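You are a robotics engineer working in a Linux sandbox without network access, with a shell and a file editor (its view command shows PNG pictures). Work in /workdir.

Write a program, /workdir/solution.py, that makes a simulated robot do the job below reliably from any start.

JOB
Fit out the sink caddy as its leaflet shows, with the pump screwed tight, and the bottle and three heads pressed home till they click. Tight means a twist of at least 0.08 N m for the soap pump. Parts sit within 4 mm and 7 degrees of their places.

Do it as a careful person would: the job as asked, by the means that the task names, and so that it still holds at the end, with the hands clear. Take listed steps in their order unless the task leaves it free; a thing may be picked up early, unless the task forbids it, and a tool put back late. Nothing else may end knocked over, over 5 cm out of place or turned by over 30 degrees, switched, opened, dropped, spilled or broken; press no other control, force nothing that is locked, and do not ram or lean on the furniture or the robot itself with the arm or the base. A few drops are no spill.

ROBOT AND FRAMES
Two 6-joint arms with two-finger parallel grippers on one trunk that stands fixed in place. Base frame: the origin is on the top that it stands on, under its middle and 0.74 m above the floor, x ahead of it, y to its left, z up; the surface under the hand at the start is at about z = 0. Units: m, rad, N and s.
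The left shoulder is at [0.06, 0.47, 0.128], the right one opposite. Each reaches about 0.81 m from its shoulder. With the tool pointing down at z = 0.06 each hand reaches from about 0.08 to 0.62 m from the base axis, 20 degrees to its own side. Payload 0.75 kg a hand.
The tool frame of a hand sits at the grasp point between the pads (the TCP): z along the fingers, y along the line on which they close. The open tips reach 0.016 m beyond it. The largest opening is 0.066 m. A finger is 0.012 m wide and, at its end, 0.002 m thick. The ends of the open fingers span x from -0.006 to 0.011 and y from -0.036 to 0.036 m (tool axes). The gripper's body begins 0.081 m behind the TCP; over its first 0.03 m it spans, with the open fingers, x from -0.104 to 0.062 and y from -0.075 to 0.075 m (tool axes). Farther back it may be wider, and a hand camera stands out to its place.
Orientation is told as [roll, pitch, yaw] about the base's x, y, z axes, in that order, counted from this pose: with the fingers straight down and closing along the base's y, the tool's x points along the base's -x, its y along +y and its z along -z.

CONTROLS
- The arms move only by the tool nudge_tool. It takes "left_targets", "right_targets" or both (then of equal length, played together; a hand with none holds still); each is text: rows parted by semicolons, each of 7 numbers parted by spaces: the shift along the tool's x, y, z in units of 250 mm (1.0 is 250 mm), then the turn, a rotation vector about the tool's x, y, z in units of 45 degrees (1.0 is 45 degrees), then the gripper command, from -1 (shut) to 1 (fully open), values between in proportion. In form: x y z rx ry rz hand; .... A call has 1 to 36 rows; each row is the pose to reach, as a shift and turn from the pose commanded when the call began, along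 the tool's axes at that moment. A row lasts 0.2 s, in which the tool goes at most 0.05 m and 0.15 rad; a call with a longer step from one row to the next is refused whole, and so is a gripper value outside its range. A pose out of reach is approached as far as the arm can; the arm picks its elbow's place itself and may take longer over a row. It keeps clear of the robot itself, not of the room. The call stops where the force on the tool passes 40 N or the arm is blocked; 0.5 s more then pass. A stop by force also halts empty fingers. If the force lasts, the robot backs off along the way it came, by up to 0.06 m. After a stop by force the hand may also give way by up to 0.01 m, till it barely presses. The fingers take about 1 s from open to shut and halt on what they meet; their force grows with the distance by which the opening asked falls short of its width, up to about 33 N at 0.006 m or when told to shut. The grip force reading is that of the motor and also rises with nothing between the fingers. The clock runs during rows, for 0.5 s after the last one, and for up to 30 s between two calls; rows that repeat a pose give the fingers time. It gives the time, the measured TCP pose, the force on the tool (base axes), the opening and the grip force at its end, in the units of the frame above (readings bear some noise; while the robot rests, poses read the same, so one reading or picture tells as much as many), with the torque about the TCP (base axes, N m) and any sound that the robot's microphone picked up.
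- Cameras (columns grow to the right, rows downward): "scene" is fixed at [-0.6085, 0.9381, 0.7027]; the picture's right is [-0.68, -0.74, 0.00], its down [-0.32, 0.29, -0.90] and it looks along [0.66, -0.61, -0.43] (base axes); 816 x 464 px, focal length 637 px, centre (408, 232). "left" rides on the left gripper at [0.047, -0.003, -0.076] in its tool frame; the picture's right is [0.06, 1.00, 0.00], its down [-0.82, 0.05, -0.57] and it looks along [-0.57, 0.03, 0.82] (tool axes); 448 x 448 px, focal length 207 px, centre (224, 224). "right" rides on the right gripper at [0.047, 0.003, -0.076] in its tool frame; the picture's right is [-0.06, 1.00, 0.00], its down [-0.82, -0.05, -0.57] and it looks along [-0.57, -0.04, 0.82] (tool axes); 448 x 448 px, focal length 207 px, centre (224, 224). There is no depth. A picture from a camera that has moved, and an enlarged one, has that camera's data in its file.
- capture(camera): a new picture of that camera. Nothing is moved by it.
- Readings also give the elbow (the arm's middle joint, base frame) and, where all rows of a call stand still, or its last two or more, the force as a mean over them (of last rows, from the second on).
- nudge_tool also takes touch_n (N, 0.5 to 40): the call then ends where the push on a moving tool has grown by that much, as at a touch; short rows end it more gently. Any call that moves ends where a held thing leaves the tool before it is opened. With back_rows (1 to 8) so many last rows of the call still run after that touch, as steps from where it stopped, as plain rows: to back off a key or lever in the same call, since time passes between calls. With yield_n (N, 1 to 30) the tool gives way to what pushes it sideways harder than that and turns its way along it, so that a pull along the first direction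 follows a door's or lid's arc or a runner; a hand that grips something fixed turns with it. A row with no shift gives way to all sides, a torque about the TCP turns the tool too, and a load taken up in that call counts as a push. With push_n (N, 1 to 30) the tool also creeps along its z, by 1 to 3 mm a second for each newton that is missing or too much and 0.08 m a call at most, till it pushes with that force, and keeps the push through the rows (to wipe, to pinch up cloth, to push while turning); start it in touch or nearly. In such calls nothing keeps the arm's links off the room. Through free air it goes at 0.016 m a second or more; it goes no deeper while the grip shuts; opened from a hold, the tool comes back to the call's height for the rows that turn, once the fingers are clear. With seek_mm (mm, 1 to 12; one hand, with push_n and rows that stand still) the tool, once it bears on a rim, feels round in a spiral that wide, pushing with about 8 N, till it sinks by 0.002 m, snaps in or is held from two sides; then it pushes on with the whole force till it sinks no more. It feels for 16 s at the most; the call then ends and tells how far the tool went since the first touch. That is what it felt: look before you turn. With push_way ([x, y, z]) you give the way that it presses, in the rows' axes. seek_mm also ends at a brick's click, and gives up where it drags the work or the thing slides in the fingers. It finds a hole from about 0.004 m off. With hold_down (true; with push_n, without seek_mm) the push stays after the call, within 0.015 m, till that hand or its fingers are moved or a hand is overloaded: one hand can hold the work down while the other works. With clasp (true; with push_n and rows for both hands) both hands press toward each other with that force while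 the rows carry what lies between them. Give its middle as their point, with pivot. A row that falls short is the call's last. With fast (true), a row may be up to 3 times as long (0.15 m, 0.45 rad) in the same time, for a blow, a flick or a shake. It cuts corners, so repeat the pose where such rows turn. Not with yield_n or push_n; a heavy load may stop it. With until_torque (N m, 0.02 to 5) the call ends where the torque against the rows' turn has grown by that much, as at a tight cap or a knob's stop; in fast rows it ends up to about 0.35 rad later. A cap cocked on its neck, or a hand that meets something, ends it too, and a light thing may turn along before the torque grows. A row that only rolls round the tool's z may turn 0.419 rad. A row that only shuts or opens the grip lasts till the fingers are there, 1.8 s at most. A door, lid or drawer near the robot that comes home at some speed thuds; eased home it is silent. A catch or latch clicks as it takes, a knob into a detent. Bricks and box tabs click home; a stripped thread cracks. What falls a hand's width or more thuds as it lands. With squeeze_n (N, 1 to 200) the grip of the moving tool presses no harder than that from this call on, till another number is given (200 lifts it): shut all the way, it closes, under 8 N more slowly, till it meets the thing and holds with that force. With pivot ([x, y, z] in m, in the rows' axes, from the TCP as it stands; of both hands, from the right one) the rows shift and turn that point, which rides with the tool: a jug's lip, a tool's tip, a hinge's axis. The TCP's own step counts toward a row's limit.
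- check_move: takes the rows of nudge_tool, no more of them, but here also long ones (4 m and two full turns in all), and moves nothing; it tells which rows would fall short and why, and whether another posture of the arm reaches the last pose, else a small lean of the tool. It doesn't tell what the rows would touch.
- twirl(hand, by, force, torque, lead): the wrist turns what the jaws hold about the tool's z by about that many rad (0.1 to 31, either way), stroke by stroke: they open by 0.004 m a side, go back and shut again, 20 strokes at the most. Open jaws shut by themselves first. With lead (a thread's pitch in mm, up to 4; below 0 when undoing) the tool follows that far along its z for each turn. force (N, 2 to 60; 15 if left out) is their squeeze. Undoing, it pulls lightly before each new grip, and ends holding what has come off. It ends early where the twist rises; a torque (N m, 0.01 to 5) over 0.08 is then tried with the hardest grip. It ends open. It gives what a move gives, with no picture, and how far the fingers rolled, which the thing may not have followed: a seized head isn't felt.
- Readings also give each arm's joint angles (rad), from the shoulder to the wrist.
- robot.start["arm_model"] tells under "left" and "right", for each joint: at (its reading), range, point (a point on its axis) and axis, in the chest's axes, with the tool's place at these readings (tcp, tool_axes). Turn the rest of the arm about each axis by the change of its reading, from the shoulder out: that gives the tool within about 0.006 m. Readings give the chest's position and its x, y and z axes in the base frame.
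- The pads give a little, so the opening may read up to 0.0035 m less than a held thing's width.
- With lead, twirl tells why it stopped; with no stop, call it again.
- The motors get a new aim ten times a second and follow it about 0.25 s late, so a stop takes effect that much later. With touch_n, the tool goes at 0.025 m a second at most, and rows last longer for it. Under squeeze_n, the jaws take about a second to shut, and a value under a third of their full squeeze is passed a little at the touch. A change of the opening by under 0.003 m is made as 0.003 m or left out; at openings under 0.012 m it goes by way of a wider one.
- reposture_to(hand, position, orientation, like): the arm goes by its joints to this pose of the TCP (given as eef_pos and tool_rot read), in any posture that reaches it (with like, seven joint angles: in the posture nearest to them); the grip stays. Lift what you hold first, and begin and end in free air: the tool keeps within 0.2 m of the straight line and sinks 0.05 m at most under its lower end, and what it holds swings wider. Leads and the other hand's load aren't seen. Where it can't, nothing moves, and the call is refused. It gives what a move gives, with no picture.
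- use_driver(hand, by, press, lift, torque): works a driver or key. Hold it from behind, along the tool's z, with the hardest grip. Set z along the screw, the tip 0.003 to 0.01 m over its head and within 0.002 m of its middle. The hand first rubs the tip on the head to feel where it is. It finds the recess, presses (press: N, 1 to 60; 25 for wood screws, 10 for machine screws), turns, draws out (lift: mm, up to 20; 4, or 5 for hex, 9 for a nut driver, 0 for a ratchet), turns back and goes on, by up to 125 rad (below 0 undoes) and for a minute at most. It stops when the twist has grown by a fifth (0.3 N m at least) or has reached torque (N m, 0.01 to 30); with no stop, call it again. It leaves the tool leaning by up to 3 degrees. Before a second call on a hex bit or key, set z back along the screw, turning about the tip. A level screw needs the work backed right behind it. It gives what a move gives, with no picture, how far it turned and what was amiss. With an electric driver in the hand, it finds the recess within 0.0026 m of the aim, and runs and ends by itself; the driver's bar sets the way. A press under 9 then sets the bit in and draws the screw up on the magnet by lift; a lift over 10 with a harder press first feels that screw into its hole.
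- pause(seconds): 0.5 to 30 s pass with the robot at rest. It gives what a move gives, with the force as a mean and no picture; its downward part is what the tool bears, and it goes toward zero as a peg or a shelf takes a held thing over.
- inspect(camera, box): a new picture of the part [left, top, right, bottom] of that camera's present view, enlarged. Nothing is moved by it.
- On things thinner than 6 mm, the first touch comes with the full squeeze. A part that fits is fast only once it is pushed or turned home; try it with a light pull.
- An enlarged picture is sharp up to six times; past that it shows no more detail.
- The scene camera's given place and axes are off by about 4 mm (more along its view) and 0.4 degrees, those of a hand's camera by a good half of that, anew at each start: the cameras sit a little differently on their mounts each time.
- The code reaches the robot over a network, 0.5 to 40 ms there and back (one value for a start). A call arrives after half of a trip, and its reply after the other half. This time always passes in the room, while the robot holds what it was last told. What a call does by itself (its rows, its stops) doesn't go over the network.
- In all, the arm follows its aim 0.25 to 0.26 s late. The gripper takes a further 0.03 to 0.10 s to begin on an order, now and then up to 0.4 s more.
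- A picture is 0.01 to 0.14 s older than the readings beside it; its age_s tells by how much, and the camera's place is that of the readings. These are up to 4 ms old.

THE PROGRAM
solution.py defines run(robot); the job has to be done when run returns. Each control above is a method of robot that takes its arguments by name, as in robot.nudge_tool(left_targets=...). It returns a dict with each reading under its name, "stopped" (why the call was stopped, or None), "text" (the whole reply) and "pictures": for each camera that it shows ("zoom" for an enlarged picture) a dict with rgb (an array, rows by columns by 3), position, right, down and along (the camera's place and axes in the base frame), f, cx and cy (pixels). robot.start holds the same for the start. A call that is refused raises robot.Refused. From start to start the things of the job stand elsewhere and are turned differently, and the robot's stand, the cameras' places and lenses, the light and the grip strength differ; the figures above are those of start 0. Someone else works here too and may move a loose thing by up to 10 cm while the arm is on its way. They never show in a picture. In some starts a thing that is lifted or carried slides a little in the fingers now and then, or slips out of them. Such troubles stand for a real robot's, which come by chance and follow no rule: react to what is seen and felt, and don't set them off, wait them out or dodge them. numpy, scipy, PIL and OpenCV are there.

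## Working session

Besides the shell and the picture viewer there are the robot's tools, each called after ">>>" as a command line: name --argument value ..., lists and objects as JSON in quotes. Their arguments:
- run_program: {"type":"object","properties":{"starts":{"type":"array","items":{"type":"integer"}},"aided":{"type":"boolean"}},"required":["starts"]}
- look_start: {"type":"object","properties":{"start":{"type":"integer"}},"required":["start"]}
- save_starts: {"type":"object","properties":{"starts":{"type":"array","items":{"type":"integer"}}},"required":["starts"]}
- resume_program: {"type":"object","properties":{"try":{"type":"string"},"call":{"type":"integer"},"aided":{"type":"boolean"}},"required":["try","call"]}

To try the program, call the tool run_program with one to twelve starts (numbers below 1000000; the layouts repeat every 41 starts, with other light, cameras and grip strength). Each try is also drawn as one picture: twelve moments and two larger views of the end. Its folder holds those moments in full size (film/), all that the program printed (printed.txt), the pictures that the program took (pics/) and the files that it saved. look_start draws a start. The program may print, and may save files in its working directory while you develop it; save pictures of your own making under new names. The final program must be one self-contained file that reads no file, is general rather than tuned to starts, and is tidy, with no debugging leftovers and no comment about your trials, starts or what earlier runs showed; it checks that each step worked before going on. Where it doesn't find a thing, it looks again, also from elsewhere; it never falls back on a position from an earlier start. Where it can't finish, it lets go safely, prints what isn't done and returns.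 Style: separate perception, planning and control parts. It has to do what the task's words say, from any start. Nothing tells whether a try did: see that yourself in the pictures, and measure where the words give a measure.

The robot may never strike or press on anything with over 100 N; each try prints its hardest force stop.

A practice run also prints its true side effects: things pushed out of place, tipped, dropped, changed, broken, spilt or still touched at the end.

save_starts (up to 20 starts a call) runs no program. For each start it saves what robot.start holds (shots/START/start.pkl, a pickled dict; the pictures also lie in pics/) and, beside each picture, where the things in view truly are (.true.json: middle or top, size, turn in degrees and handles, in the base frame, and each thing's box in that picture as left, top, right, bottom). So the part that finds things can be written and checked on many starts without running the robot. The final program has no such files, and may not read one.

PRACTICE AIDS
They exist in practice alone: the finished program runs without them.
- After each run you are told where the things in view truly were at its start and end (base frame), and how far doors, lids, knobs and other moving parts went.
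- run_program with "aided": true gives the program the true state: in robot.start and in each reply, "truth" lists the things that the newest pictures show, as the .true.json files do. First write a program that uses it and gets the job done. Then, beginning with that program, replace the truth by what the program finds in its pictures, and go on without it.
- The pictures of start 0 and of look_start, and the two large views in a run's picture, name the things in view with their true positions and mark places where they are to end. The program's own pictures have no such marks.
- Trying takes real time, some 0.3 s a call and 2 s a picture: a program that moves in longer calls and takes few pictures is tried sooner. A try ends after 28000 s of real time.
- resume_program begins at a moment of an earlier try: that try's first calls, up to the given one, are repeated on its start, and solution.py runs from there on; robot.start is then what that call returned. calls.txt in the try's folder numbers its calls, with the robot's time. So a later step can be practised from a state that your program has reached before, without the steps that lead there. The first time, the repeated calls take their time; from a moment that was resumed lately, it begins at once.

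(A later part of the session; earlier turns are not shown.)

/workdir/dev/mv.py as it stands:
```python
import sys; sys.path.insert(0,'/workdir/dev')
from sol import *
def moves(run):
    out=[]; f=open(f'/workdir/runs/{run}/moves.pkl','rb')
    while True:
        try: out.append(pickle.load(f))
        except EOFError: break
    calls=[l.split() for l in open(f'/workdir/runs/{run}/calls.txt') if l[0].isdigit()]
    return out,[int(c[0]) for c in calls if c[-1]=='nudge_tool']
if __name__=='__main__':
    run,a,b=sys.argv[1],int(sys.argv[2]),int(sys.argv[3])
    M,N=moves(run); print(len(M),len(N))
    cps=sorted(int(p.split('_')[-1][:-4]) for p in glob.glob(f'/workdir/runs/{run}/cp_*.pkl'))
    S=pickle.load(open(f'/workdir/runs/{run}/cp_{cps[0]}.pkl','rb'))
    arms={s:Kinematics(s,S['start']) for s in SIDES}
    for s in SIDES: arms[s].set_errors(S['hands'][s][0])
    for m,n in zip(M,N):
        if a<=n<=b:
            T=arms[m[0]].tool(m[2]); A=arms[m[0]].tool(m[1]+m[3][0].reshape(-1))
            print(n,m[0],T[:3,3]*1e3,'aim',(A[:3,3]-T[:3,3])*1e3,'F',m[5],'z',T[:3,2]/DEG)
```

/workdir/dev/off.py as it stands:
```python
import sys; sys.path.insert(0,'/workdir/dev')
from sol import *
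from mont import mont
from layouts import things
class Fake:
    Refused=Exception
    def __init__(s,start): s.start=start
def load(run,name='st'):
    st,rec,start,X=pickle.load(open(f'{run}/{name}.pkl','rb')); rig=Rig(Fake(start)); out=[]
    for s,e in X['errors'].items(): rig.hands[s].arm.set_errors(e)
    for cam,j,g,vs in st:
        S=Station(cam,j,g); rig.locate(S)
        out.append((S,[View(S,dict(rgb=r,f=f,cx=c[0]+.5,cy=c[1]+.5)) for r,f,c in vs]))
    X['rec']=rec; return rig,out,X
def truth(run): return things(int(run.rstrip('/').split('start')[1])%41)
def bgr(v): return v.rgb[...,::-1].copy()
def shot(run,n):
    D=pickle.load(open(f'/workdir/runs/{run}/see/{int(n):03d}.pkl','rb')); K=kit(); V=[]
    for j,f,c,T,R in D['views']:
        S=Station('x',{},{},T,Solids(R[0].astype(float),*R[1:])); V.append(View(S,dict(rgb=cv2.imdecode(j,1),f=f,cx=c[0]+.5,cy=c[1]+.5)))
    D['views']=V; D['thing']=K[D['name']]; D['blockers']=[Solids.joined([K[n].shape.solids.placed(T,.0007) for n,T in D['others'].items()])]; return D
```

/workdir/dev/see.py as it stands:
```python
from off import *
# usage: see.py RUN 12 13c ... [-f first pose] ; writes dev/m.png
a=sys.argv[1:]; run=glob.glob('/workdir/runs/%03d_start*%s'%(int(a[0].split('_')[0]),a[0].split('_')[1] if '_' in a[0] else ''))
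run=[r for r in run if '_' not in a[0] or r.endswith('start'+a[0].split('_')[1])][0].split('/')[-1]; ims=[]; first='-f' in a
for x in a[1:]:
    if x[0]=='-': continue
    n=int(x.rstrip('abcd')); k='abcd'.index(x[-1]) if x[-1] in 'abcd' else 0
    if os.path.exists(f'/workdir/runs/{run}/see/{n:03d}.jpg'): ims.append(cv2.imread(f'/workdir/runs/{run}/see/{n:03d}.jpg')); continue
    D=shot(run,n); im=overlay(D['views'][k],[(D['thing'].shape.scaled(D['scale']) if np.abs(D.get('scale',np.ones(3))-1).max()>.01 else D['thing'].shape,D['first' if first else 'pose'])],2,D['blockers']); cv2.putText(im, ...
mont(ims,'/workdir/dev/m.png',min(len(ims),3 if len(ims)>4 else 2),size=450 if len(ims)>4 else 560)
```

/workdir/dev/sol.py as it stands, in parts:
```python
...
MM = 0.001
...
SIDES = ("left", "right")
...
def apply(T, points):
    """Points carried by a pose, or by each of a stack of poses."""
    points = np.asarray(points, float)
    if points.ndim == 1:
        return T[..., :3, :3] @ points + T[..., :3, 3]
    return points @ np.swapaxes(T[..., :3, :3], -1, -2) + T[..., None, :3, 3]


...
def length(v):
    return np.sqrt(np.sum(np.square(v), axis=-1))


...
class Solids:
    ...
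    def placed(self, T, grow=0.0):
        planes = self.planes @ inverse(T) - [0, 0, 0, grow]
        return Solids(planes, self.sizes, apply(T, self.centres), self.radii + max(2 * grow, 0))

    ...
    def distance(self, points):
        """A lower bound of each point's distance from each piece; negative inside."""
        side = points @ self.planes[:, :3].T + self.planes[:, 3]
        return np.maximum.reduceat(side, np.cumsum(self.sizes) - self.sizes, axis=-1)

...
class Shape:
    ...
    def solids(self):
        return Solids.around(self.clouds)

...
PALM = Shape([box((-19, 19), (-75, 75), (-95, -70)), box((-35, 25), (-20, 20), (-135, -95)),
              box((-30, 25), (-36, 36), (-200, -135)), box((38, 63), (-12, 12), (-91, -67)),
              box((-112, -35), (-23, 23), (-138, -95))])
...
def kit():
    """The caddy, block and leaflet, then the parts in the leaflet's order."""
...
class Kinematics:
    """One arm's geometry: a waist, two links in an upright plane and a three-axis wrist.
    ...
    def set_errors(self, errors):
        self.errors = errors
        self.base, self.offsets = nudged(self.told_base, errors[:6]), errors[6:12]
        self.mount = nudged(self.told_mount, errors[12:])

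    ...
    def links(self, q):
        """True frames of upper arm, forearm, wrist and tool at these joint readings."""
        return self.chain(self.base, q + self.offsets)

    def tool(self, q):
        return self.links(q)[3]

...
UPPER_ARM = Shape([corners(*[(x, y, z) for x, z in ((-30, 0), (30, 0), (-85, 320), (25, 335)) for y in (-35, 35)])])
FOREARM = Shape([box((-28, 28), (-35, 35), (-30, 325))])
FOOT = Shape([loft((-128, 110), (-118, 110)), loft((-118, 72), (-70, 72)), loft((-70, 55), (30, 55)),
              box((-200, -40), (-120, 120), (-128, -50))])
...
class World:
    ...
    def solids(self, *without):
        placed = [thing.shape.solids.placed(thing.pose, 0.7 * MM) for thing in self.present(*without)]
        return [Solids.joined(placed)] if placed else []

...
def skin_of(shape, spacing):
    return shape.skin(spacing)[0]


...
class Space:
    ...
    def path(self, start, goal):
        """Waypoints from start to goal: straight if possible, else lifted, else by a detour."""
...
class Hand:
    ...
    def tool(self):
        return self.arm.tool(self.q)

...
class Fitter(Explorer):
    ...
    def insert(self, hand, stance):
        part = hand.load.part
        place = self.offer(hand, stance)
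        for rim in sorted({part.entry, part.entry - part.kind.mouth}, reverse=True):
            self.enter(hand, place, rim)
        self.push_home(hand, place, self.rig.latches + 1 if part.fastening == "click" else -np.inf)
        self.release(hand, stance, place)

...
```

View /workdir/dev/m.png

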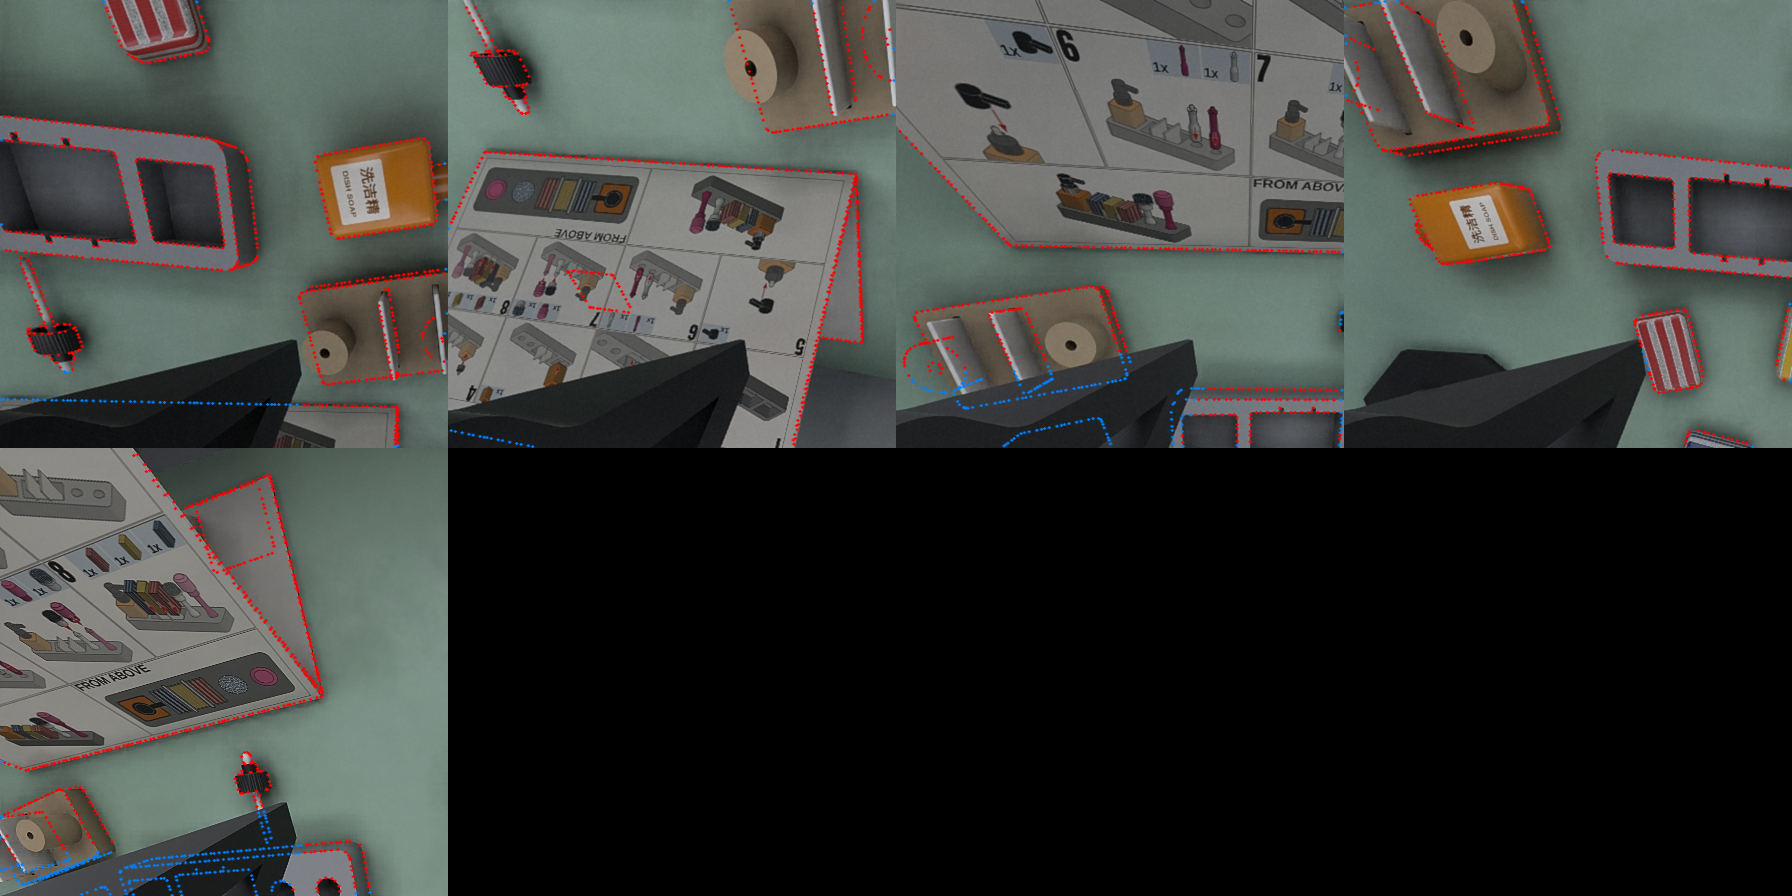

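```bash
cd /workdir && rm -f dev/m.png; python3 dev/see.py 56_5 42 68 130 131; head -18 runs/056_start5/log.txt | cut -c1-100; grep -A1 "call 307\|call 599" runs/056_start5/log.txt | cut -c1-700 | head -4;  python3 - <<'EOF'
import sys; sys.path.insert(0,'/workdir/dev')
from mv import *
run='056_start5'
M,N=moves(run)
S=pickle.load(open(f'/workdir/runs/{run}/cp_293.pkl','rb'))
arms={s:Kinematics(s,S['start']) for s in SIDES}
for s in SIDES: arms[s].set_errors(S['hands'][s][0])
for k,m in enumerate(M):
    T=arms[m[0]].tool(m[2])
    if (length(T[:2,3]-[.416,.18])<.03 or length(T[:2,3]-[.133,-.223])<.06 or length(T[:2,3]-[.19,.305])<.05) and T[2,3]<.11: print(k,m[0],T[:3,3]*1e3,m[5],m[2])
EOF
```

```text
calibration [14, 14] [ 2.1  1.3  1.8  2.   1.5  1.3  1.6  1.7  2.9  1.7  2.9  1.4  2.4  1.7  1.9  1.
   confirm caddy 0.94 6.56 0.91
   seek leaflet [ 620.65 -130.81  132.5 ]
   seek block [506.49 249.58  33.99]
   confirm first divider 0.87 0.36 0.01
   seek first divider [506.67 249.35  31.74]
   confirm second divider 0.87 0.4 0.32
   seek second divider [520.67 292.22  31.67]
   seek bottle [114.39  92.8   26.81]
   seek blue pad [159.6  301.08  12.4 ]
   seek yellow pad [383.28 345.35  12.4 ]
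   seek red pad [ 206.16 -106.62   12.4 ]
   seek cup head [ 234.78 -319.74   19.99]
   seek cup handle [ 341.16 -354.22   63.49]
   seek dish head [ 347.44 -494.68   21.65]
   seek pump [454.32 170.34  17.  ]
   seek dish handle [ 298.51 -333.91   53.5 ]
   seek pump head [ 132.58 -233.93   10.35]
   call 307 nudge_tool stopped in row 4 (left hand): the force on the tool passed its limit at 42 N (the readings are from after the stop); the commanded pose is now the measured one {'stopped in row 4 (left hand)': 'the force on the tool passed its limit at 42 N (the readings are from after the stop); the commanded pose is now the measured one'}
TROUBLE 307 stopped in row 4 (left hand): the force on the tool passed its limit at 42 N (the readings are from after the stop); the commanded pose is now the measured one
--
   call 599 nudge_tool stopped in row 3 (right hand): the force on the tool passed its limit at 40 N (the readings are from after the stop); the commanded pose is now the measured one {'stopped in row 3 (right hand)': 'the force on the tool passed its limit at 40 N (the readings are from after the stop); the commanded pose is now the measured one'}
166 left [416.8  179.15 103.48] [-2.6  1.9  0.2] [ 0.69  0.4   1.45 -0.03  1.34 -2.71]
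167 left [417.75 178.26  55.49] [ 1.  -0.2  0.9] [ 0.69  0.46  1.52 -0.03  1.21 -2.72]
168 left [417.53 178.58  53.98] [ 0.21 -0.14  0.75] [ 0.69  0.46  1.52 -0.03  1.21 -2.72]
169 left [416.36 179.41  42.3 ] [-1.2 -0.1  3.6] [ 0.69  0.47  1.54 -0.03  1.18 -2.72]
170 left [420.45 177.61  45.84] [-1.8  2.8 11.2] [ 0.68  0.47  1.53 -0.03  1.17 -2.72]
171 left [421.81 179.53  38.48] [-2.6  3.  23.5] [ 0.68  0.48  1.55 -0.04  1.15 -2.72]
172 left [422.63 179.57  38.11] [-5.2  6.8 33.3] [ 0.68  0.47  1.55 -0.04  1.14 -2.72]
173 left [423.14 180.77  35.5 ] [ 1.39 -0.72  0.47] [ 0.68  0.48  1.55 -0.04  1.13 -2.71]
209 left [418.77 180.27 103.59] [-2.3  2.3 -0.1] [ 0.68  0.4   1.44 -0.03  1.35  0.39]
210 left [418.4  179.46  55.39] [ 0.8 -0.4  1.5] [ 0.68  0.46  1.52 -0.03  1.21  0.39]
211 left [418.27 179.49  54.04] [ 0.18 -0.06  0.77] [ 0.68  0.46  1.52 -0.03  1.22  0.39]
212 left [416.79 179.38  40.09] [ 0.8 -0.6  1.4] [ 0.69  0.47  1.54 -0.03  1.17  0.39]
213 left [416.7  179.23  27.81] [ 0.1 -0.3  0.9] [ 0.69  0.49  1.56 -0.03  1.14  0.39]
214 left [417.2  179.01  22.7 ] [0.5 0.1 0.8] [ 0.69  0.5   1.56 -0.03  1.13  0.39]
215 left [416.87 179.32  22.28] [ 0.1  -0.1   4.46] [ 0.69  0.5   1.56 -0.03  1.13  0.39]
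216 left [416.83 179.03  49.67] [-0.3 -0.2 -2.6] [ 0.69  0.46  1.53 -0.03  1.2   0.39]
339 right [ 110.51 -254.19   88.53] [0.  1.2 1.1] [ 1.66 -0.61  2.7  -0.55  0.72  1.05]
340 right [ 123.79 -232.62   45.97] [-0.8  0.5  2.1] [ 1.56 -0.38  2.73 -0.75  0.44  1.21]
341 right [ 123.93 -233.02   45.67] [-0.4   0.98  1.3 ] [ 1.56 -0.38  2.73 -0.75  0.44  1.21]
342 right [ 128.56 -228.48   36.06] [-0.5  0.3  1.7] [ 1.53 -0.32  2.73 -0.84  0.39  1.28]
343 right [ 128.82 -228.89   35.17] [-0.5  0.3  1.5] [ 1.53 -0.31  2.73 -0.85  0.39  1.29]
344 right [ 131.41 -225.74   20.96] [-0.1 -1.9  0.6] [ 1.51 -0.23  2.73 -0.98  0.34  1.42]
345 right [ 131.5  -222.46   20.25] [ -8.7 -20.8  20.5] [ 1.51 -0.22  2.73 -1.03  0.32  1.45]
347 right [ 134.29 -222.84   20.5 ] [ 1.79 -4.8   5.41] [ 1.5  -0.22  2.73 -1.04  0.32  1.44]
351 right [ 132.87 -222.17  101.74] [-0.8  0.7 -1.9] [ 1.51 -0.51  2.59 -0.47  0.65  0.81]
368 left [ 124.5  -164.91   82.23] [-0.5  4.6 -0.1] [ 1.51  0.64  1.29 -0.3   0.55  0.35]
369 left [ 132.67 -200.14   44.55] [-0.5  4.6  0.1] [ 1.5   0.82  1.1  -0.27  0.56  0.32]
370 left [ 132.71 -200.66   44.48] [-0.37  4.58  0.09] [ 1.5   0.82  1.1  -0.27  0.56  0.32]
371 left [ 133.37 -207.88   33.8 ] [-1.4  4.9  0.4] [ 1.5   0.87  1.04 -0.26  0.58  0.3 ]
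372 left [ 133.36 -208.65   34.14] [-0.6 -3.4 -1.1] [ 1.5   0.87  1.04 -0.27  0.57  0.3 ]
373 left [ 134.25 -214.67   21.71] [-0.9  5.4  0.5] [ 1.5   0.92  0.99 -0.27  0.58  0.32]
374 left [ 138.09 -219.45   19.68] [-0.8  4.9  0. ] [ 1.49  0.94  0.95 -0.26  0.59  0.3 ]
375 left [ 137.67 -220.14   21.44] [-0.5 -1.8  0.3] [ 1.49  0.94  0.94 -0.25  0.6   0.28]
376 left [ 137.58 -218.85   19.24] [ 0.9 -7.1 -1.2] [ 1.49  0.94  0.96 -0.25  0.58  0.29]
377 left [ 136.14 -219.01   19.11] [ 0.4  -4.11 -0.27] [ 1.49  0.94  0.96 -0.26  0.58  0.3 ]
378 left [ 137.34 -220.83   44.18] [-0.6 -0.3 -2.7] [ 1.49  0.92  0.91 -0.22  0.66  0.26]
536 left [204.76 303.42  47.31] [0.9 0.  1.3] [ 0.54  0.11  2.24  0.34  1.38 -2.73]
537 left [204.45 303.11  47.13] [0.75 0.   0.98] [ 0.54  0.11  2.24  0.34  1.38 -2.73]
538 left [192.56 304.65  34.03] [ 1.1 -0.2  1.1] [ 0.56  0.13  2.29  0.35  1.33 -2.74]
539 left [191.65 304.1   33.81] [-0.4  0.5 -2. ] [ 0.56  0.13  2.29  0.35  1.33 -2.74]
540 left [189.48 301.99  24.38] [0.9 0.6 1.4] [ 0.57  0.15  2.31  0.36  1.28 -2.75]
541 left [184.51 302.93  21.02] [ 4.6  0.4 10.6] [ 0.58  0.15  2.32  0.36  1.27 -2.74]
542 left [184.58 303.07  20.95] [ 5.7 -1.4  9.4] [ 0.58  0.15  2.33  0.37  1.26 -2.74]
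543 left [184.59 303.38  21.23] [ 8.2 -2.7 14.1] [ 0.58  0.15  2.33  0.37  1.26 -2.75]
544 left [184.24 305.6   21.05] [ 7.61  2.77 14.75] [ 0.57  0.15  2.33  0.36  1.27 -2.75]
545 left [184.24 305.6   21.06] [ 7.52  3.03 14.36] [ 0.57  0.15  2.33  0.36  1.27 -2.75]
546 left [184.04 303.4   21.21] [ 7.38 -1.53 12.14] [ 0.58  0.15  2.33  0.37  1.27 -2.76]
547 left [184.04 303.3   21.21] [ 6.63 -2.28 11.27] [ 0.58  0.15  2.32  0.37  1.27 -2.76]
552 left [184.47 301.82 101.32] [ 0.  -0.2 -1.4] [ 0.58 -0.05  2.23  0.35  1.54 -2.64]
569 left [238.75 307.89  85.45] [0.6 0.  1.2] [0.47 0.1  2.09 0.3  1.55 0.42]
570 left [208.24 306.03  45.94] [1.1 0.1 0.8] [0.52 0.12 2.24 0.33 1.38 0.4 ]
571 left [208.05 306.14  45.62] [ 0.11 -0.26  0.96] [0.52 0.12 2.24 0.33 1.38 0.4 ]
572 left [199.4  305.17  34.87] [ 0.  -0.1  1. ] [0.54 0.14 2.27 0.34 1.34 0.41]
573 left [198.6  306.19  33.36] [ 3.5 -0.7 -0.1] [0.54 0.14 2.28 0.34 1.33 0.4 ]
574 left [190.88 307.11  24.36] [ 1.7 -0.4  1.3] [0.55 0.14 2.31 0.36 1.28 0.39]
575 left [189.14 304.47  19.7 ] [ 0.2 -1.3  1. ] [0.56 0.16 2.32 0.36 1.26 0.39]
576 left [187.49 305.34  20.11] [ 1.1 -0.7 -1.1] [0.57 0.16 2.32 0.36 1.27 0.39]
577 left [187.75 306.13  20.57] [ 0.4 -0.9 -1.5] [0.56 0.16 2.32 0.36 1.27 0.39]
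578 left [187.66 306.27  20.55] [ 1.39 -0.77 -0.32] [0.56 0.16 2.32 0.36 1.27 0.39]
579 left [187.57 306.28  20.64] [ 1.43 -0.66  0.19] [0.56 0.16 2.32 0.36 1.27 0.39]
580 left [187.58 306.26  20.68] [ 1.21 -0.79  0.11] [0.56 0.16 2.32 0.36 1.27 0.38]
581 left [187.48 306.28  20.76] [ 0.31 -0.21 -0.03] [0.56 0.16 2.32 0.36 1.27 0.39]
582 left [187.38 306.37  20.76] [ 1.27 -0.94  0.23] [0.56 0.16 2.32 0.36 1.27 0.39]
583 left [187.27 306.07  47.18] [-0.3  0.  -1.6] [0.56 0.09 2.29 0.35 1.37 0.42]
```

View /workdir/dev/m.png

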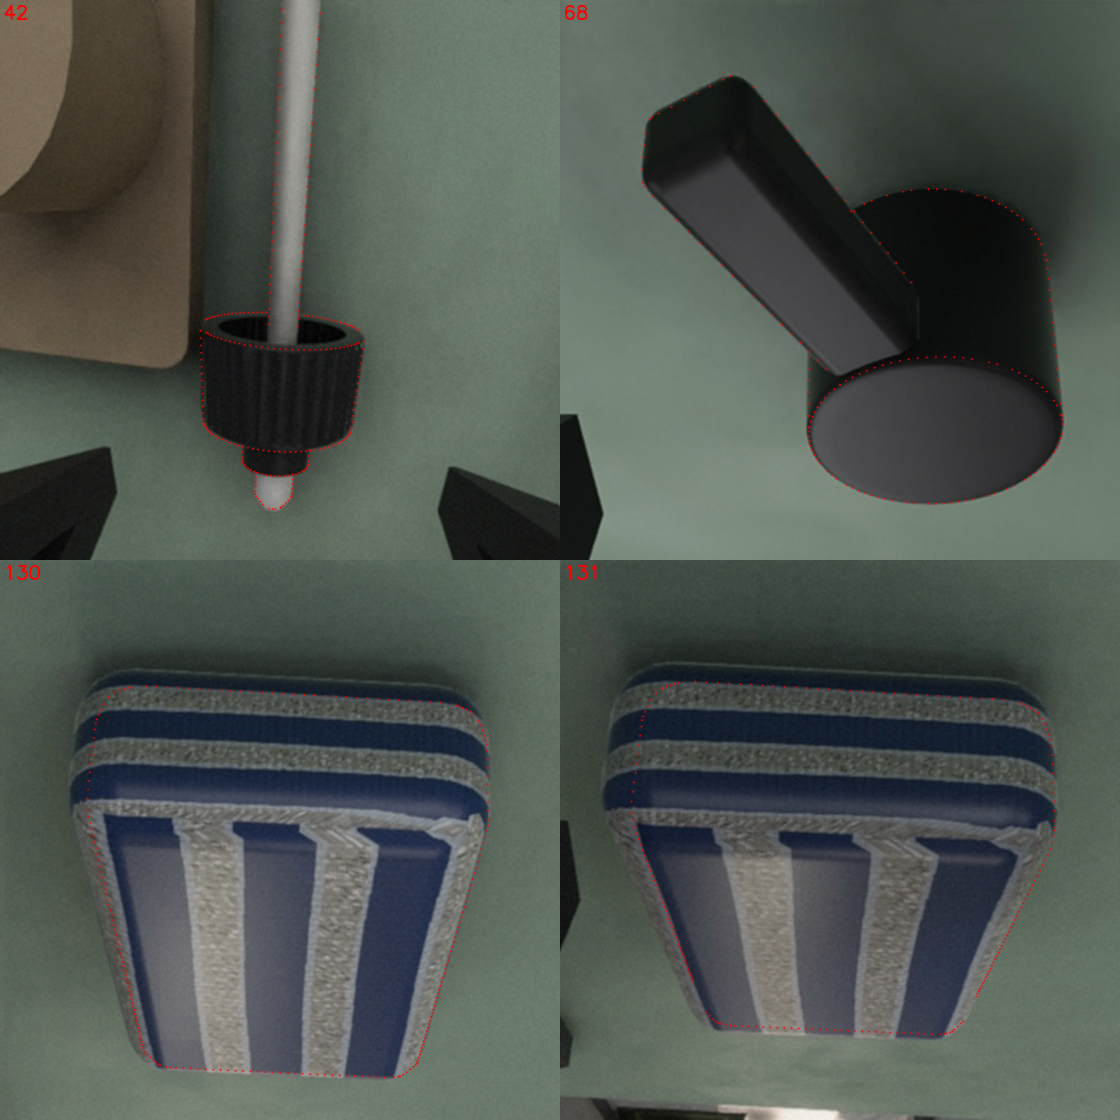

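```bash
cd /workdir && cat dev/src/30_vision.py dev/src/20_kinematics.py; sed -n 47,70p dev/src/10_shapes.py; grep -n "FOOT_GUARD\|^POLE\|^FOREARM\|^UPPER_ARM" -A1 dev/src/*.py | cut -c1-200 | head -20
```

```text
# ======================================================================================
# Perception: pictures, edges and the fitting of shapes
# ======================================================================================

@dataclass(eq=False)
class Station:
    """A camera standing still, with the state of the robot at that time."""
    camera: str
    joints: dict
    gaps: dict
    pose: np.ndarray = None
    robot: Solids = None


class View:
    """One picture, plain or enlarged, from a station."""

    def __init__(self, station, picture):
        self.station = station
        self.rgb = np.ascontiguousarray(picture["rgb"][..., :3])
        self.focal = picture["f"]
        self.centre = np.array([picture["cx"], picture["cy"]]) - 0.5
        self.size = np.array(self.rgb.shape[1::-1])

    @property
    def eye(self):
        return self.station.pose[:3, 3]

    def project(self, points, camera=None):
        """Pixel places and depths of points in the base frame."""
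        camera = self.station.pose if camera is None else camera
        local = (points - camera[:3, 3]) @ camera[:3, :3]
        depth = np.maximum(local[..., 2], 1e-4)
        return self.centre + self.focal * local[..., :2] / depth[..., None], depth

    def rays(self, pixels):
        local = np.c_[(pixels - self.centre) / self.focal, np.ones(len(pixels))]
        return local @ self.station.pose[:3, :3].T

    def holds(self, pixels, border=3):
        return np.all((pixels >= border) & (pixels <= self.size - 1 - border), axis=-1)

    def shows(self, points, blockers=()):
        """Which points are in the picture and hidden neither by the robot nor by the blockers."""
        seen = self.holds(self.project(points)[0])
        for solids in (self.station.robot, *blockers):
            seen[seen] = ~solids.hide(points[seen], self.eye)
        return seen

    def pixel_size(self, point):
        return self.project(point)[1] / self.focal

    def contrast(self, blur):
        """Brightness and two colour differences, smoothed."""
        mix = np.array([[0.3, 0.45, 0.25], [0.9, -0.9, 0], [-0.35, -0.35, 0.7]], np.float32)
        return cv2.GaussianBlur(cv2.transform(self.rgb.astype(np.float32), mix), (0, 0), blur)


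def lookup(image, pixels, border=cv2.BORDER_CONSTANT):
    """The image's values at pixel places of any array shape."""
    places = pixels.astype(np.float32).reshape(-1, pixels.shape[-2], 2)
    values = [cv2.remap(image, places[i:i + 30000], None, cv2.INTER_LINEAR, borderMode=border)
              for i in range(0, len(places), 30000)]
    return np.concatenate(values).reshape(pixels.shape[:-1] + image.shape[2:])


def edges_near(view, pixels, normals, reach):
    """Up to three edges across each pixel within reach (px): their offsets and merits."""
    step = np.maximum(0.5, reach / 14)
    typical = float(np.median(step))
    stride = max(1.0, typical)
    across = np.arange(-16, 17) * step[:, None]
    sideways = normals[:, None, ::-1] * [-1, 1] * (np.arange(-2, 3) * stride)[:, None]
    places = pixels[:, None, None] + sideways[:, :, None] + (across[..., None] * normals[:, None])[:, None]
    patch = lookup(view.contrast(max(0.7, 0.7 * typical)), places, cv2.BORDER_REPLICATE)
    profile = patch.mean(1)
    slope = length(profile[:, 2:] - profile[:, :-2]) / (2 * step[:, None])
    skew = length(patch[:, 3:].mean(1) - patch[:, :2].mean(1))[:, 1:-1] / (3 * stride)
    before, here, after = slope[:, :-2], slope[:, 1:-1], slope[:, 2:]
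    strength = np.where((here > before) & (here >= after), (here - 1.5 * skew[:, 1:-1]) * stride, 0)
    best = np.argsort(-strength, 1)[:, :3]
    before, here, after, strength = (np.take_along_axis(a, best, 1) for a in (before, here, after, strength))
    peak = 0.5 * (before - after) / np.minimum(before - 2 * here + after, -1e-6)
    strength = np.maximum(strength - 0.8, 0)
    merit = strength / (0.5 * strength + 0.5 * strength[:, :1] + 2.0)
    return (best - 14 + np.clip(peak, -0.5, 0.5)) * step[:, None], merit


def certainty(shift_doubt, turn_doubt, axes=np.eye(3)):
    """The information matrix of a pose with these standard deviations along and about axes."""
    frame = np.kron(np.eye(2), axes)
    doubts = np.r_[np.ones(3) * shift_doubt, np.ones(3) * turn_doubt]
    return frame @ np.diag(doubts ** -2.0) @ frame.T


def on_table(shift_doubt, turn_doubt):
    return certainty((shift_doubt, shift_doubt, 0.02 * MM), (1e-4, 1e-4, turn_doubt))


@dataclass(eq=False)
class Guess:
    """A shape's pose while it is being fitted. prior tells how sure the first pose is, for
    shifts of the pivot (own frame) and turns about it. Fitting fills in the rest."""
    shape: Shape
    pose: np.ndarray
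    prior: np.ndarray
    pivot: np.ndarray = None
    support: float = 0.0
    seen: float = 0.0
    doubt: np.ndarray = None

    def __post_init__(self):
        self.pivot = self.shape.centre if self.pivot is None else np.asarray(self.pivot, float)
        self.first = self.frame  #DEV

    @property
    def frame(self):
        return self.pose @ shift(*self.pivot)

    def spread(self, point):
        """The largest standard deviation of a point (own frame) in any direction."""
        lever = np.c_[np.eye(3), np.cross(np.eye(3), self.pose[:3, :3] @ (point - self.pivot)).T]
        return np.sqrt(np.linalg.eigvalsh(lever @ self.doubt @ lever.T)[-1])


class Match:
    """The edges of one guess in one view, each with the picture's edges near it."""

    def __init__(self, guess, view, blockers, reach):
        self.guess, self.view = guess, view
        self.spacing = max(2 * MM, 3 * view.pixel_size(guess.frame[:3, 3]), guess.shape.radius / 45)
        points, ways = guess.shape.outline(guess.pose, view.eye, self.spacing)
        seen = view.shows(apply(guess.pose, points), blockers)
        self.points, ways = points[seen], ways[seen]
        if len(self.points):
            self.pixels, depth = view.project(apply(guess.pose, self.points))
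            ahead = view.project(apply(guess.pose, self.points + 1e-4 * ways))[0]
            self.normals = unit(ahead - self.pixels)[:, ::-1] * [-1, 1]
            self.scale = depth / view.focal
            self.offsets, self.merits = edges_near(view, self.pixels, self.normals, reach / self.scale)

    def pull(self, width):
        """Per sample: the miss (m), how well it is matched, its standard deviation, the point
        and the direction in which moving the point changes the miss."""
        camera = self.view.station.pose
        points = apply(self.guess.pose, self.points)
        pixels = self.view.project(points)[0]
        misses = (self.offsets - np.sum((pixels - self.pixels) * self.normals, 1)[:, None]) \
            * self.scale[:, None]
        noise = np.hypot(0.45 * self.scale, 0.25 * MM)
        weights = self.merits * np.exp(-0.5 * (misses / np.maximum(width, 1.2 * noise)[:, None]) ** 2)
        total = weights.sum(1)
        depthwise = -np.sum(self.normals * (pixels - self.view.centre), 1) / self.view.focal
        return (np.sum(weights * misses, 1) / (total + 1e-9), total / (total + 0.12),
                np.maximum(noise, width), points, np.c_[self.normals, depthwise] @ camera[:3, :3].T)


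def fit(guesses, views, reaches, blockers=(), loose=None):
    """Moves the guesses, and the stations in loose (station: prior), till the edges agree.
    Each of the reaches is one round with edges sought that far. Returns, per loose station,
    the information that the pictures gave about it."""
    loose = loose or {}
    slots = {item: slice(6 * i, 6 * i + 6) for i, item in enumerate([*guesses, *loose])}
    priors = {**{g: g.prior for g in guesses}, **loose}
    frame = lambda item: item.pose if item in loose else item.frame
    origins = {item: frame(item) for item in slots}
    for reach in reaches:
        solids = {g: g.shape.solids.placed(g.pose, 0.7 * MM) for g in guesses}
        matches = [Match(g, view, [*blockers, *(solids[o] for o in guesses if o is not g)], reach)
                   for g in guesses for view in views]
        matches = [m for m in matches if len(m.points)]
        for width in reach * np.array([0.5, 0.4, 0.3, 0.25, 0.2]):
            evidence, push = np.zeros((6 * len(slots),) * 2), np.zeros(6 * len(slots))
            for match in matches:
                miss, matched, noise, points, ways = match.pull(width)
                J = np.zeros((len(miss), len(push)))
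                for item, sign in ((match.guess, 1), (match.view.station, -1)):
                    if item in slots:
                        J[:, slots[item]] = sign * np.c_[ways, np.cross(points - frame(item)[:3, 3], ways)]
                weighted = J.T * (0.3 * matched / noise ** 2)
                evidence += weighted @ J
                push += weighted @ miss
            total = evidence.copy()
            for item, slot in slots.items():
                total[slot, slot] += priors[item]
                push[slot] -= priors[item] @ twist_between(origins[item], frame(item))
            step = np.linalg.solve(total, push)
            for item, slot in slots.items():
                moved = nudged(frame(item), step[slot])
                item.pose = moved if item in loose else moved @ shift(*-item.pivot)
    doubt = np.linalg.inv(total)
    for g in guesses:
        marks = [(m.pull(0.5 * MM)[1], m.spacing) for m in matches if m.guess is g]
        g.seen = sum(len(a) * spacing for a, spacing in marks)
        g.support = sum(np.sum(a > 0.5) * spacing for a, spacing in marks) / max(g.seen, 1e-9)
        g.doubt = doubt[slots[g], slots[g]]
    return {station: evidence[slots[station], slots[station]] for station in loose}


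HOVER = 80 * MM


class Kinematics:
    """One arm's geometry: a waist, two links in an upright plane and a three-axis wrist.
    base, offsets and mount hold what calibration finds; they start out as the robot tells."""

    def __init__(self, side, start):
        model = start["arm_model"][side]
        points, angles = np.array(model["point"]), model["at"]
        self.sign = np.sign(model["axis"][0][2])
        self.limits = np.delete(model["range"], 2, axis=0).T
        self.shoulder = points[1] + start["chest position"]
        upper = points[3] - points[1]
        self.upper, self.fore = length(upper), length(points[5] - points[3])
        self.hand = length(np.array(model["tcp"]) - points[5])
        self.crook = np.arctan2(length(upper[:2]), upper[2]) - angles[1]
        self.told_base = pose(None, self.shoulder)
        self.told_mount = inverse(read_pose(start, side)) @ camera_pose(start["pictures"][side])
        self.set_errors(np.zeros(18))

    def set_errors(self, errors):
        self.errors = errors
        self.base, self.offsets = nudged(self.told_base, errors[:6]), errors[6:12]
        self.mount = nudged(self.told_mount, errors[12:])

    def chain(self, base, q):
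        q, s = np.moveaxis(np.asarray(q), -1, 0), self.sign
        upper = base @ spin(2, s * q[0]) @ spin(1, q[1] + self.crook)
        fore = upper @ shift(z=self.upper) @ spin(1, q[2] - self.crook)
        wrist = fore @ shift(z=self.fore) @ spin(2, s * q[3]) @ spin(1, q[4])
        return upper, fore, wrist, wrist @ spin(2, s * q[5]) @ shift(z=self.hand)

    def links(self, q):
        """True frames of upper arm, forearm, wrist and tool at these joint readings."""
        return self.chain(self.base, q + self.offsets)

    def tool(self, q):
        return self.links(q)[3]

    def told_tool(self, q):
        """The tool's pose as the robot itself reckons it."""
        return self.chain(self.told_base, q)[3]

    def axes(self, q):
        """The six joints' directions and a point on each."""
        upper, fore, wrist, tool = self.links(q)
        waist = self.sign * self.base[:3, 2] + np.zeros_like(tool[..., :3, 2])
        ways = [waist, upper[..., :3, 1], upper[..., :3, 1], self.sign * fore[..., :3, 2], wrist[..., :3, 1],
                self.sign * tool[..., :3, 2]]
        return np.stack(ways, -2), np.stack([T[..., :3, 3] for T in (upper, upper, fore, fore, wrist, wrist)], -2)

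    def jacobian(self, q, point=None):
        ways, origins = self.axes(q)
        point = self.tool(q)[:3, 3] if point is None else point
        return np.vstack([np.cross(ways, point - origins).T, ways.T])

    def droop(self, q):
        """How far each joint sags off its command, and how far friction lets it lag either way."""
        upper, fore, _, tool = self.links(q)
        ways, origins = self.axes(q)
        masses = ((0.8, apply(upper, 0.2 * UP), 2), (0.75, apply(fore, 0.17 * UP), 3),
                  (0.9, apply(tool, [-0.012, 0, -0.12]), 6))
        torque = sum(np.sum(ways * np.cross(point[..., None, :] - origins, -9.81 * mass * UP), -1)
                     * (np.arange(6) < borne) for mass, point, borne in masses)
        return (torque * [0, 2.5, 2.2, 13, 5, 0] * 1e-3,
                (np.abs(torque) * [0, 1.3, 1.8, 0, 0, 0] + [2.2, 3.0, 0.6, 3.5, 3.5, 3.0]) * 1e-3)

    def solve(self, T):
        """Joint readings that truly bring the tool to T (a pose or a stack), and how much room
        (rad) is left to the nearest limit or singular posture; negative if out of reach."""
        T = inverse(self.base) @ T
        wrist = T[..., :3, 3] - self.hand * T[..., :3, 2]
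        heading = np.arctan2(wrist[..., 1], wrist[..., 0])
        cosine = (length(wrist) ** 2 - self.upper ** 2 - self.fore ** 2) / (2 * self.upper * self.fore)
        bend = np.arccos(np.clip(cosine, -1, 1))
        out = length(wrist[..., :2])
        lean = np.arctan2(out, wrist[..., 2]) \
            - np.arctan2(self.fore * np.sin(bend), self.upper + self.fore * np.cos(bend))
        M = spin(1, -lean - bend) @ spin(2, -heading) @ T
        s = self.sign
        q = np.stack([s * heading, lean - self.crook, bend + self.crook,
                      s * np.arctan2(M[..., 1, 2], M[..., 0, 2]), np.arccos(np.clip(M[..., 2, 2], -1, 1)),
                      s * np.arctan2(M[..., 2, 1], -M[..., 2, 0])], -1) - self.offsets
        room = np.minimum(q - self.limits[0], self.limits[1] - q).min(-1)
        awkward = np.minimum.reduce([bend - 0.2, q[..., 4] - 0.25, 2.3 - np.abs(q[..., 3]),
                                     2.0 - np.abs(heading), 5 * (out - 0.12), lean + 0.45])
        return q, np.minimum(room, awkward)

    def within_reach(self, tool, pivot, most):
        """The tool (a pose or a stack), leaned about the pivot by up to most (rad) where the arm
        would otherwise be stretched."""
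        wrist = tool[..., :3, 3] - self.hand * tool[..., :3, 2]
        out = wrist - self.base[:3, 3]
        axis = np.cross(unit(out), wrist - pivot)
        lean = np.clip((length(out) - 0.988 * (self.upper + self.fore)) / (length(axis) + 1e-6), 0, most)
        leaned = tool.copy()
        if np.any(lean):
            leaned[..., :3, 3] -= pivot
            leaned[..., :3, :] = Rotation.from_rotvec(unit(axis) * lean[..., None]).as_matrix() @ leaned[..., :3, :]
            leaned[..., :3, 3] += pivot
        return leaned

    def backed(self, tool, distance, upward):
        """The tool drawn back along its own z (upward = 0), straight up (1) or in between."""
        moved = tool.copy()
        moved[..., :3, 3] += distance * unit(upward * UP - (1 - upward) * tool[..., :3, 2])
        return self.within_reach(moved, moved[..., :3, 3], 0.3 * distance / HOVER)

    def reach(self, poses, near=None, step=0.6):
        """Joint readings for a stack of poses that are to be passed in turn, starting from near."""
        q, room = self.solve(poses)
        if room.min() < -0.03 or np.abs(np.diff(q, axis=0, prepend=q[:1] if near is None else near[None])).max() > step:
            raise Trouble("a pose is out of the arm's reach")
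        return q

    def joints(self, reading, side):
        """The joint readings, refined with the finer reading of the tool's pose."""
        q = np.delete(reading[side + "_joint angles"], 2)
        miss = twist_between(self.told_tool(q), read_pose(reading, side))
        weights = np.array([1e4, 1e4, 1e4, 2e3, 2e3, 2e3])
        J = self.jacobian(q) * weights[:, None]
        return q + np.linalg.solve(J.T @ J + np.eye(6) * 3e5, J.T @ (miss * weights))


def read_pose(reading, side):
    roll, pitch, yaw = reading[side + "_tool_rot"]
    return shift(*reading[side + "_eef_pos"]) @ spin(2, yaw) @ spin(1, pitch) @ spin(0, roll) @ DOWNWARD


def camera_pose(picture):
    u, _, v = np.linalg.svd(np.c_[picture["right"], picture["down"], picture["along"]])
    return pose(u @ v, picture["position"])


def finger_poses(tool, gap):
    """Frames of both fingers; the second is the mirror image of the first."""
    return tool @ shift(y=gap / 2), tool @ np.diag([1.0, -1, 1, 1]) @ shift(y=gap / 2)


UPPER_ARM = Shape([corners(*[(x, y, z) for x, z in ((-30, 0), (30, 0), (-85, 320), (25, 335)) for y in (-35, 35)])])
FOREARM = Shape([box((-28, 28), (-35, 35), (-30, 325))])
FOOT = Shape([loft((-128, 110), (-118, 110)), loft((-118, 72), (-70, 72)), loft((-70, 55), (30, 55)),
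              box((-200, -40), (-120, 120), (-128, -50))])
FOOT_GUARD = Shape([*FOOT.pieces, loft((-128, 103), (-41, 103))])
POLE = Shape([loft((0, 56), (30, 56), (95, 45)), corners(*[(x + dx, y, z) for x, z in ((0, 90), (-190, 650))
                                                 for dx in (-25, 25) for y in (-25, 25)])])


def arm_solids(kinematics, q, gap):
    """What one arm hides from the cameras."""
    upper, fore, _, tool = kinematics.links(q)
    groups = [FINGER.solids.placed(T, 0.7 * MM) for T in finger_poses(tool, gap)]
    groups += [shape.solids.placed(T, 2 * MM) for shape, T in
               ((PALM, tool), (UPPER_ARM, upper), (FOREARM, fore), (FOOT, kinematics.base))]
    return Solids.joined(groups)
              box((-112, -35), (-23, 23), (-138, -95))])
dev/src/20_kinematics.py:143:UPPER_ARM = Shape([corners(*[(x, y, z) for x, z in ((-30, 0), (30, 0), (-85, 320), (25, 335)) for y in (-35, 35)])])
dev/src/20_kinematics.py:144:FOREARM = Shape([box((-28, 28), (-35, 35), (-30, 325))])
dev/src/20_kinematics.py-145-FOOT = Shape([loft((-128, 110), (-118, 110)), loft((-118, 72), (-70, 72)), loft((-70, 55), (30, 55)),
--
dev/src/20_kinematics.py:147:FOOT_GUARD = Shape([*FOOT.pieces, loft((-128, 103), (-41, 103))])
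dev/src/20_kinematics.py:148:POLE = Shape([loft((0, 56), (30, 56), (95, 45)), corners(*[(x + dx, y, z) for x, z in ((0, 90), (-190, 650))
dev/src/20_kinematics.py-149-                                                 for dx in (-25, 25) for y in (-25, 25)])])
--
dev/src/80_explore.py:28:        placed = [(POLE, np.eye(4))] + [(FOOT_GUARD, hand.arm.base) for hand in self.hands]
dev/src/80_explore.py-29-        placed += [(thing.shape, T) for layout in layouts for thing, T in layout.items() if T is not None]
```

```bash
cd /workdir && python3 - <<'EOF'
import sys; sys.path.insert(0,'/workdir/dev')
from mv import *
run='056_start5'
M,N=moves(run)
S=pickle.load(open(f'/workdir/runs/{run}/cp_587.pkl','rb'))
arms={s:Kinematics(s,S['start']) for s in SIDES}
for s in SIDES: arms[s].set_errors(S['hands'][s][0])
a=arms['right']; print(a.limits, a.crook, a.offsets)
np.set_printoptions(precision=3)
for k in range(339,348):
    m=M[k]; print(k,m[2],'aim-q',m[1]-m[2],'tau',m[4])
q=M[345][2]; up,fore,wr,tool=a.links(q); print(tool)
P=apply(tool,skin_of(PALM,8*MM)); print('palm lowest',P[np.argmin(P[:,2])],'dist to foot',FOOT.solids.placed(a.base).distance(P).min(), 'upper',UPPER_ARM.solids.placed(up).distance(P).min())
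F=apply(fore,skin_of(FOREARM,10*MM)); print(FOOT.solids.placed(a.base).distance(F).min(), F[np.argmin(F[:,2])])
for n,t in S['things'].items():
    if t[0] is not None:
        sh=kit()[n].shape; print(n, t[0][:3,3], sh.solids.placed(t[0]).distance(P).min().round(3), sh.solids.placed(t[0]).distance(F).min().round(3))
EOF
```

```text
[[-3.05 -1.82  0.03 -3.05 -1.83 -3.05]
 [ 3.05  1.22  3.11  3.05  2.2   3.05]] 0.19600479217278444 [-0.02 -0.01  0.01  0.02 -0.01  0.  ]
339 [ 1.659 -0.613  2.696 -0.548  0.719  1.053] aim-q [ 0.009 -0.007 -0.003 -0.007  0.005  0.004] tau [ 0.011 -0.195 -0.667 -0.054 -0.173  0.029]
340 [ 1.557 -0.377  2.73  -0.754  0.443  1.212] aim-q [-0.005  0.001 -0.002  0.     0.003 -0.004] tau [ 0.183 -0.442 -0.704 -0.018 -0.158  0.009]
341 [ 1.556 -0.376  2.73  -0.751  0.445  1.209] aim-q [-0.005  0.    -0.002 -0.002  0.001 -0.002] tau [ 0.138 -0.362 -0.726 -0.049 -0.217  0.009]
342 [ 1.53  -0.316  2.731 -0.841  0.39   1.284] aim-q [-0.004  0.005 -0.    -0.007 -0.002  0.006] tau [ 0.123 -0.394 -0.541 -0.046 -0.102 -0.006]
343 [ 1.528 -0.314  2.734 -0.848  0.385  1.289] aim-q [-0.002  0.008 -0.003 -0.002  0.003  0.006] tau [ 0.093 -0.364 -0.502 -0.015 -0.096  0.026]
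344 [ 1.514 -0.234  2.733 -0.983  0.338  1.422] aim-q [-0.008  0.007 -0.014 -0.015 -0.007  0.014] tau [-0.171  0.103  0.676  0.077  0.328  0.018]
345 [ 1.509 -0.223  2.733 -1.035  0.319  1.446] aim-q [-0.016  0.017 -0.018 -0.025 -0.006  0.047] tau [ 1.027 -2.661  3.687  0.507  0.755 -0.134]
346 [-0.003 -0.35   1.602  0.003  1.852 -0.   ] aim-q [ 0.001 -0.013 -0.005 -0.    -0.    -0.002] tau [ 0.01  -0.104 -0.423  0.011 -0.155  0.029]
347 [ 1.502 -0.222  2.731 -1.042  0.323  1.445] aim-q [ 0.006  0.002 -0.    -0.002 -0.009  0.016] tau [-0.655 -0.878  0.485 -0.095  0.7   -0.074]
[[-0.486 -0.825  0.289  0.132]
 [-0.716  0.565  0.409 -0.222]
 [-0.501 -0.008 -0.865  0.02 ]
 [ 0.     0.     0.     1.   ]]
palm lowest [ 0.072 -0.288  0.047] dist to foot 0.05294410268122213 upper 0.1022641517147691
0.06150058459973612 [ 0.108 -0.315  0.156]
caddy [ 0.386 -0.071  0.   ] 0.125 0.203
block [0.506 0.252 0.   ] 0.468 0.569
first divider [ 0.397 -0.033  0.01 ] 0.266 0.371
second divider [ 0.388 -0.067  0.01 ] 0.238 0.34
bottle [0.417 0.037 0.01 ] 0.306 0.41
pump [0.417 0.036 0.03 ] 0.318 0.418
pump head [ 0.135 -0.221  0.   ] 0.05 0.135
dish handle [ 0.298 -0.334 -0.   ] 0.114 0.146
cup handle [ 0.341 -0.354 -0.   ] 0.163 0.18
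dish head [ 0.348 -0.495 -0.   ] 0.239 0.243
cup head [ 0.235 -0.35   0.02 ] 0.067 0.166
blue pad [0.117 0.299 0.012] 0.461 0.557
yellow pad [0.374 0.304 0.012] 0.532 0.639
red pad [ 0.226 -0.144  0.012] 0.132 0.222
```

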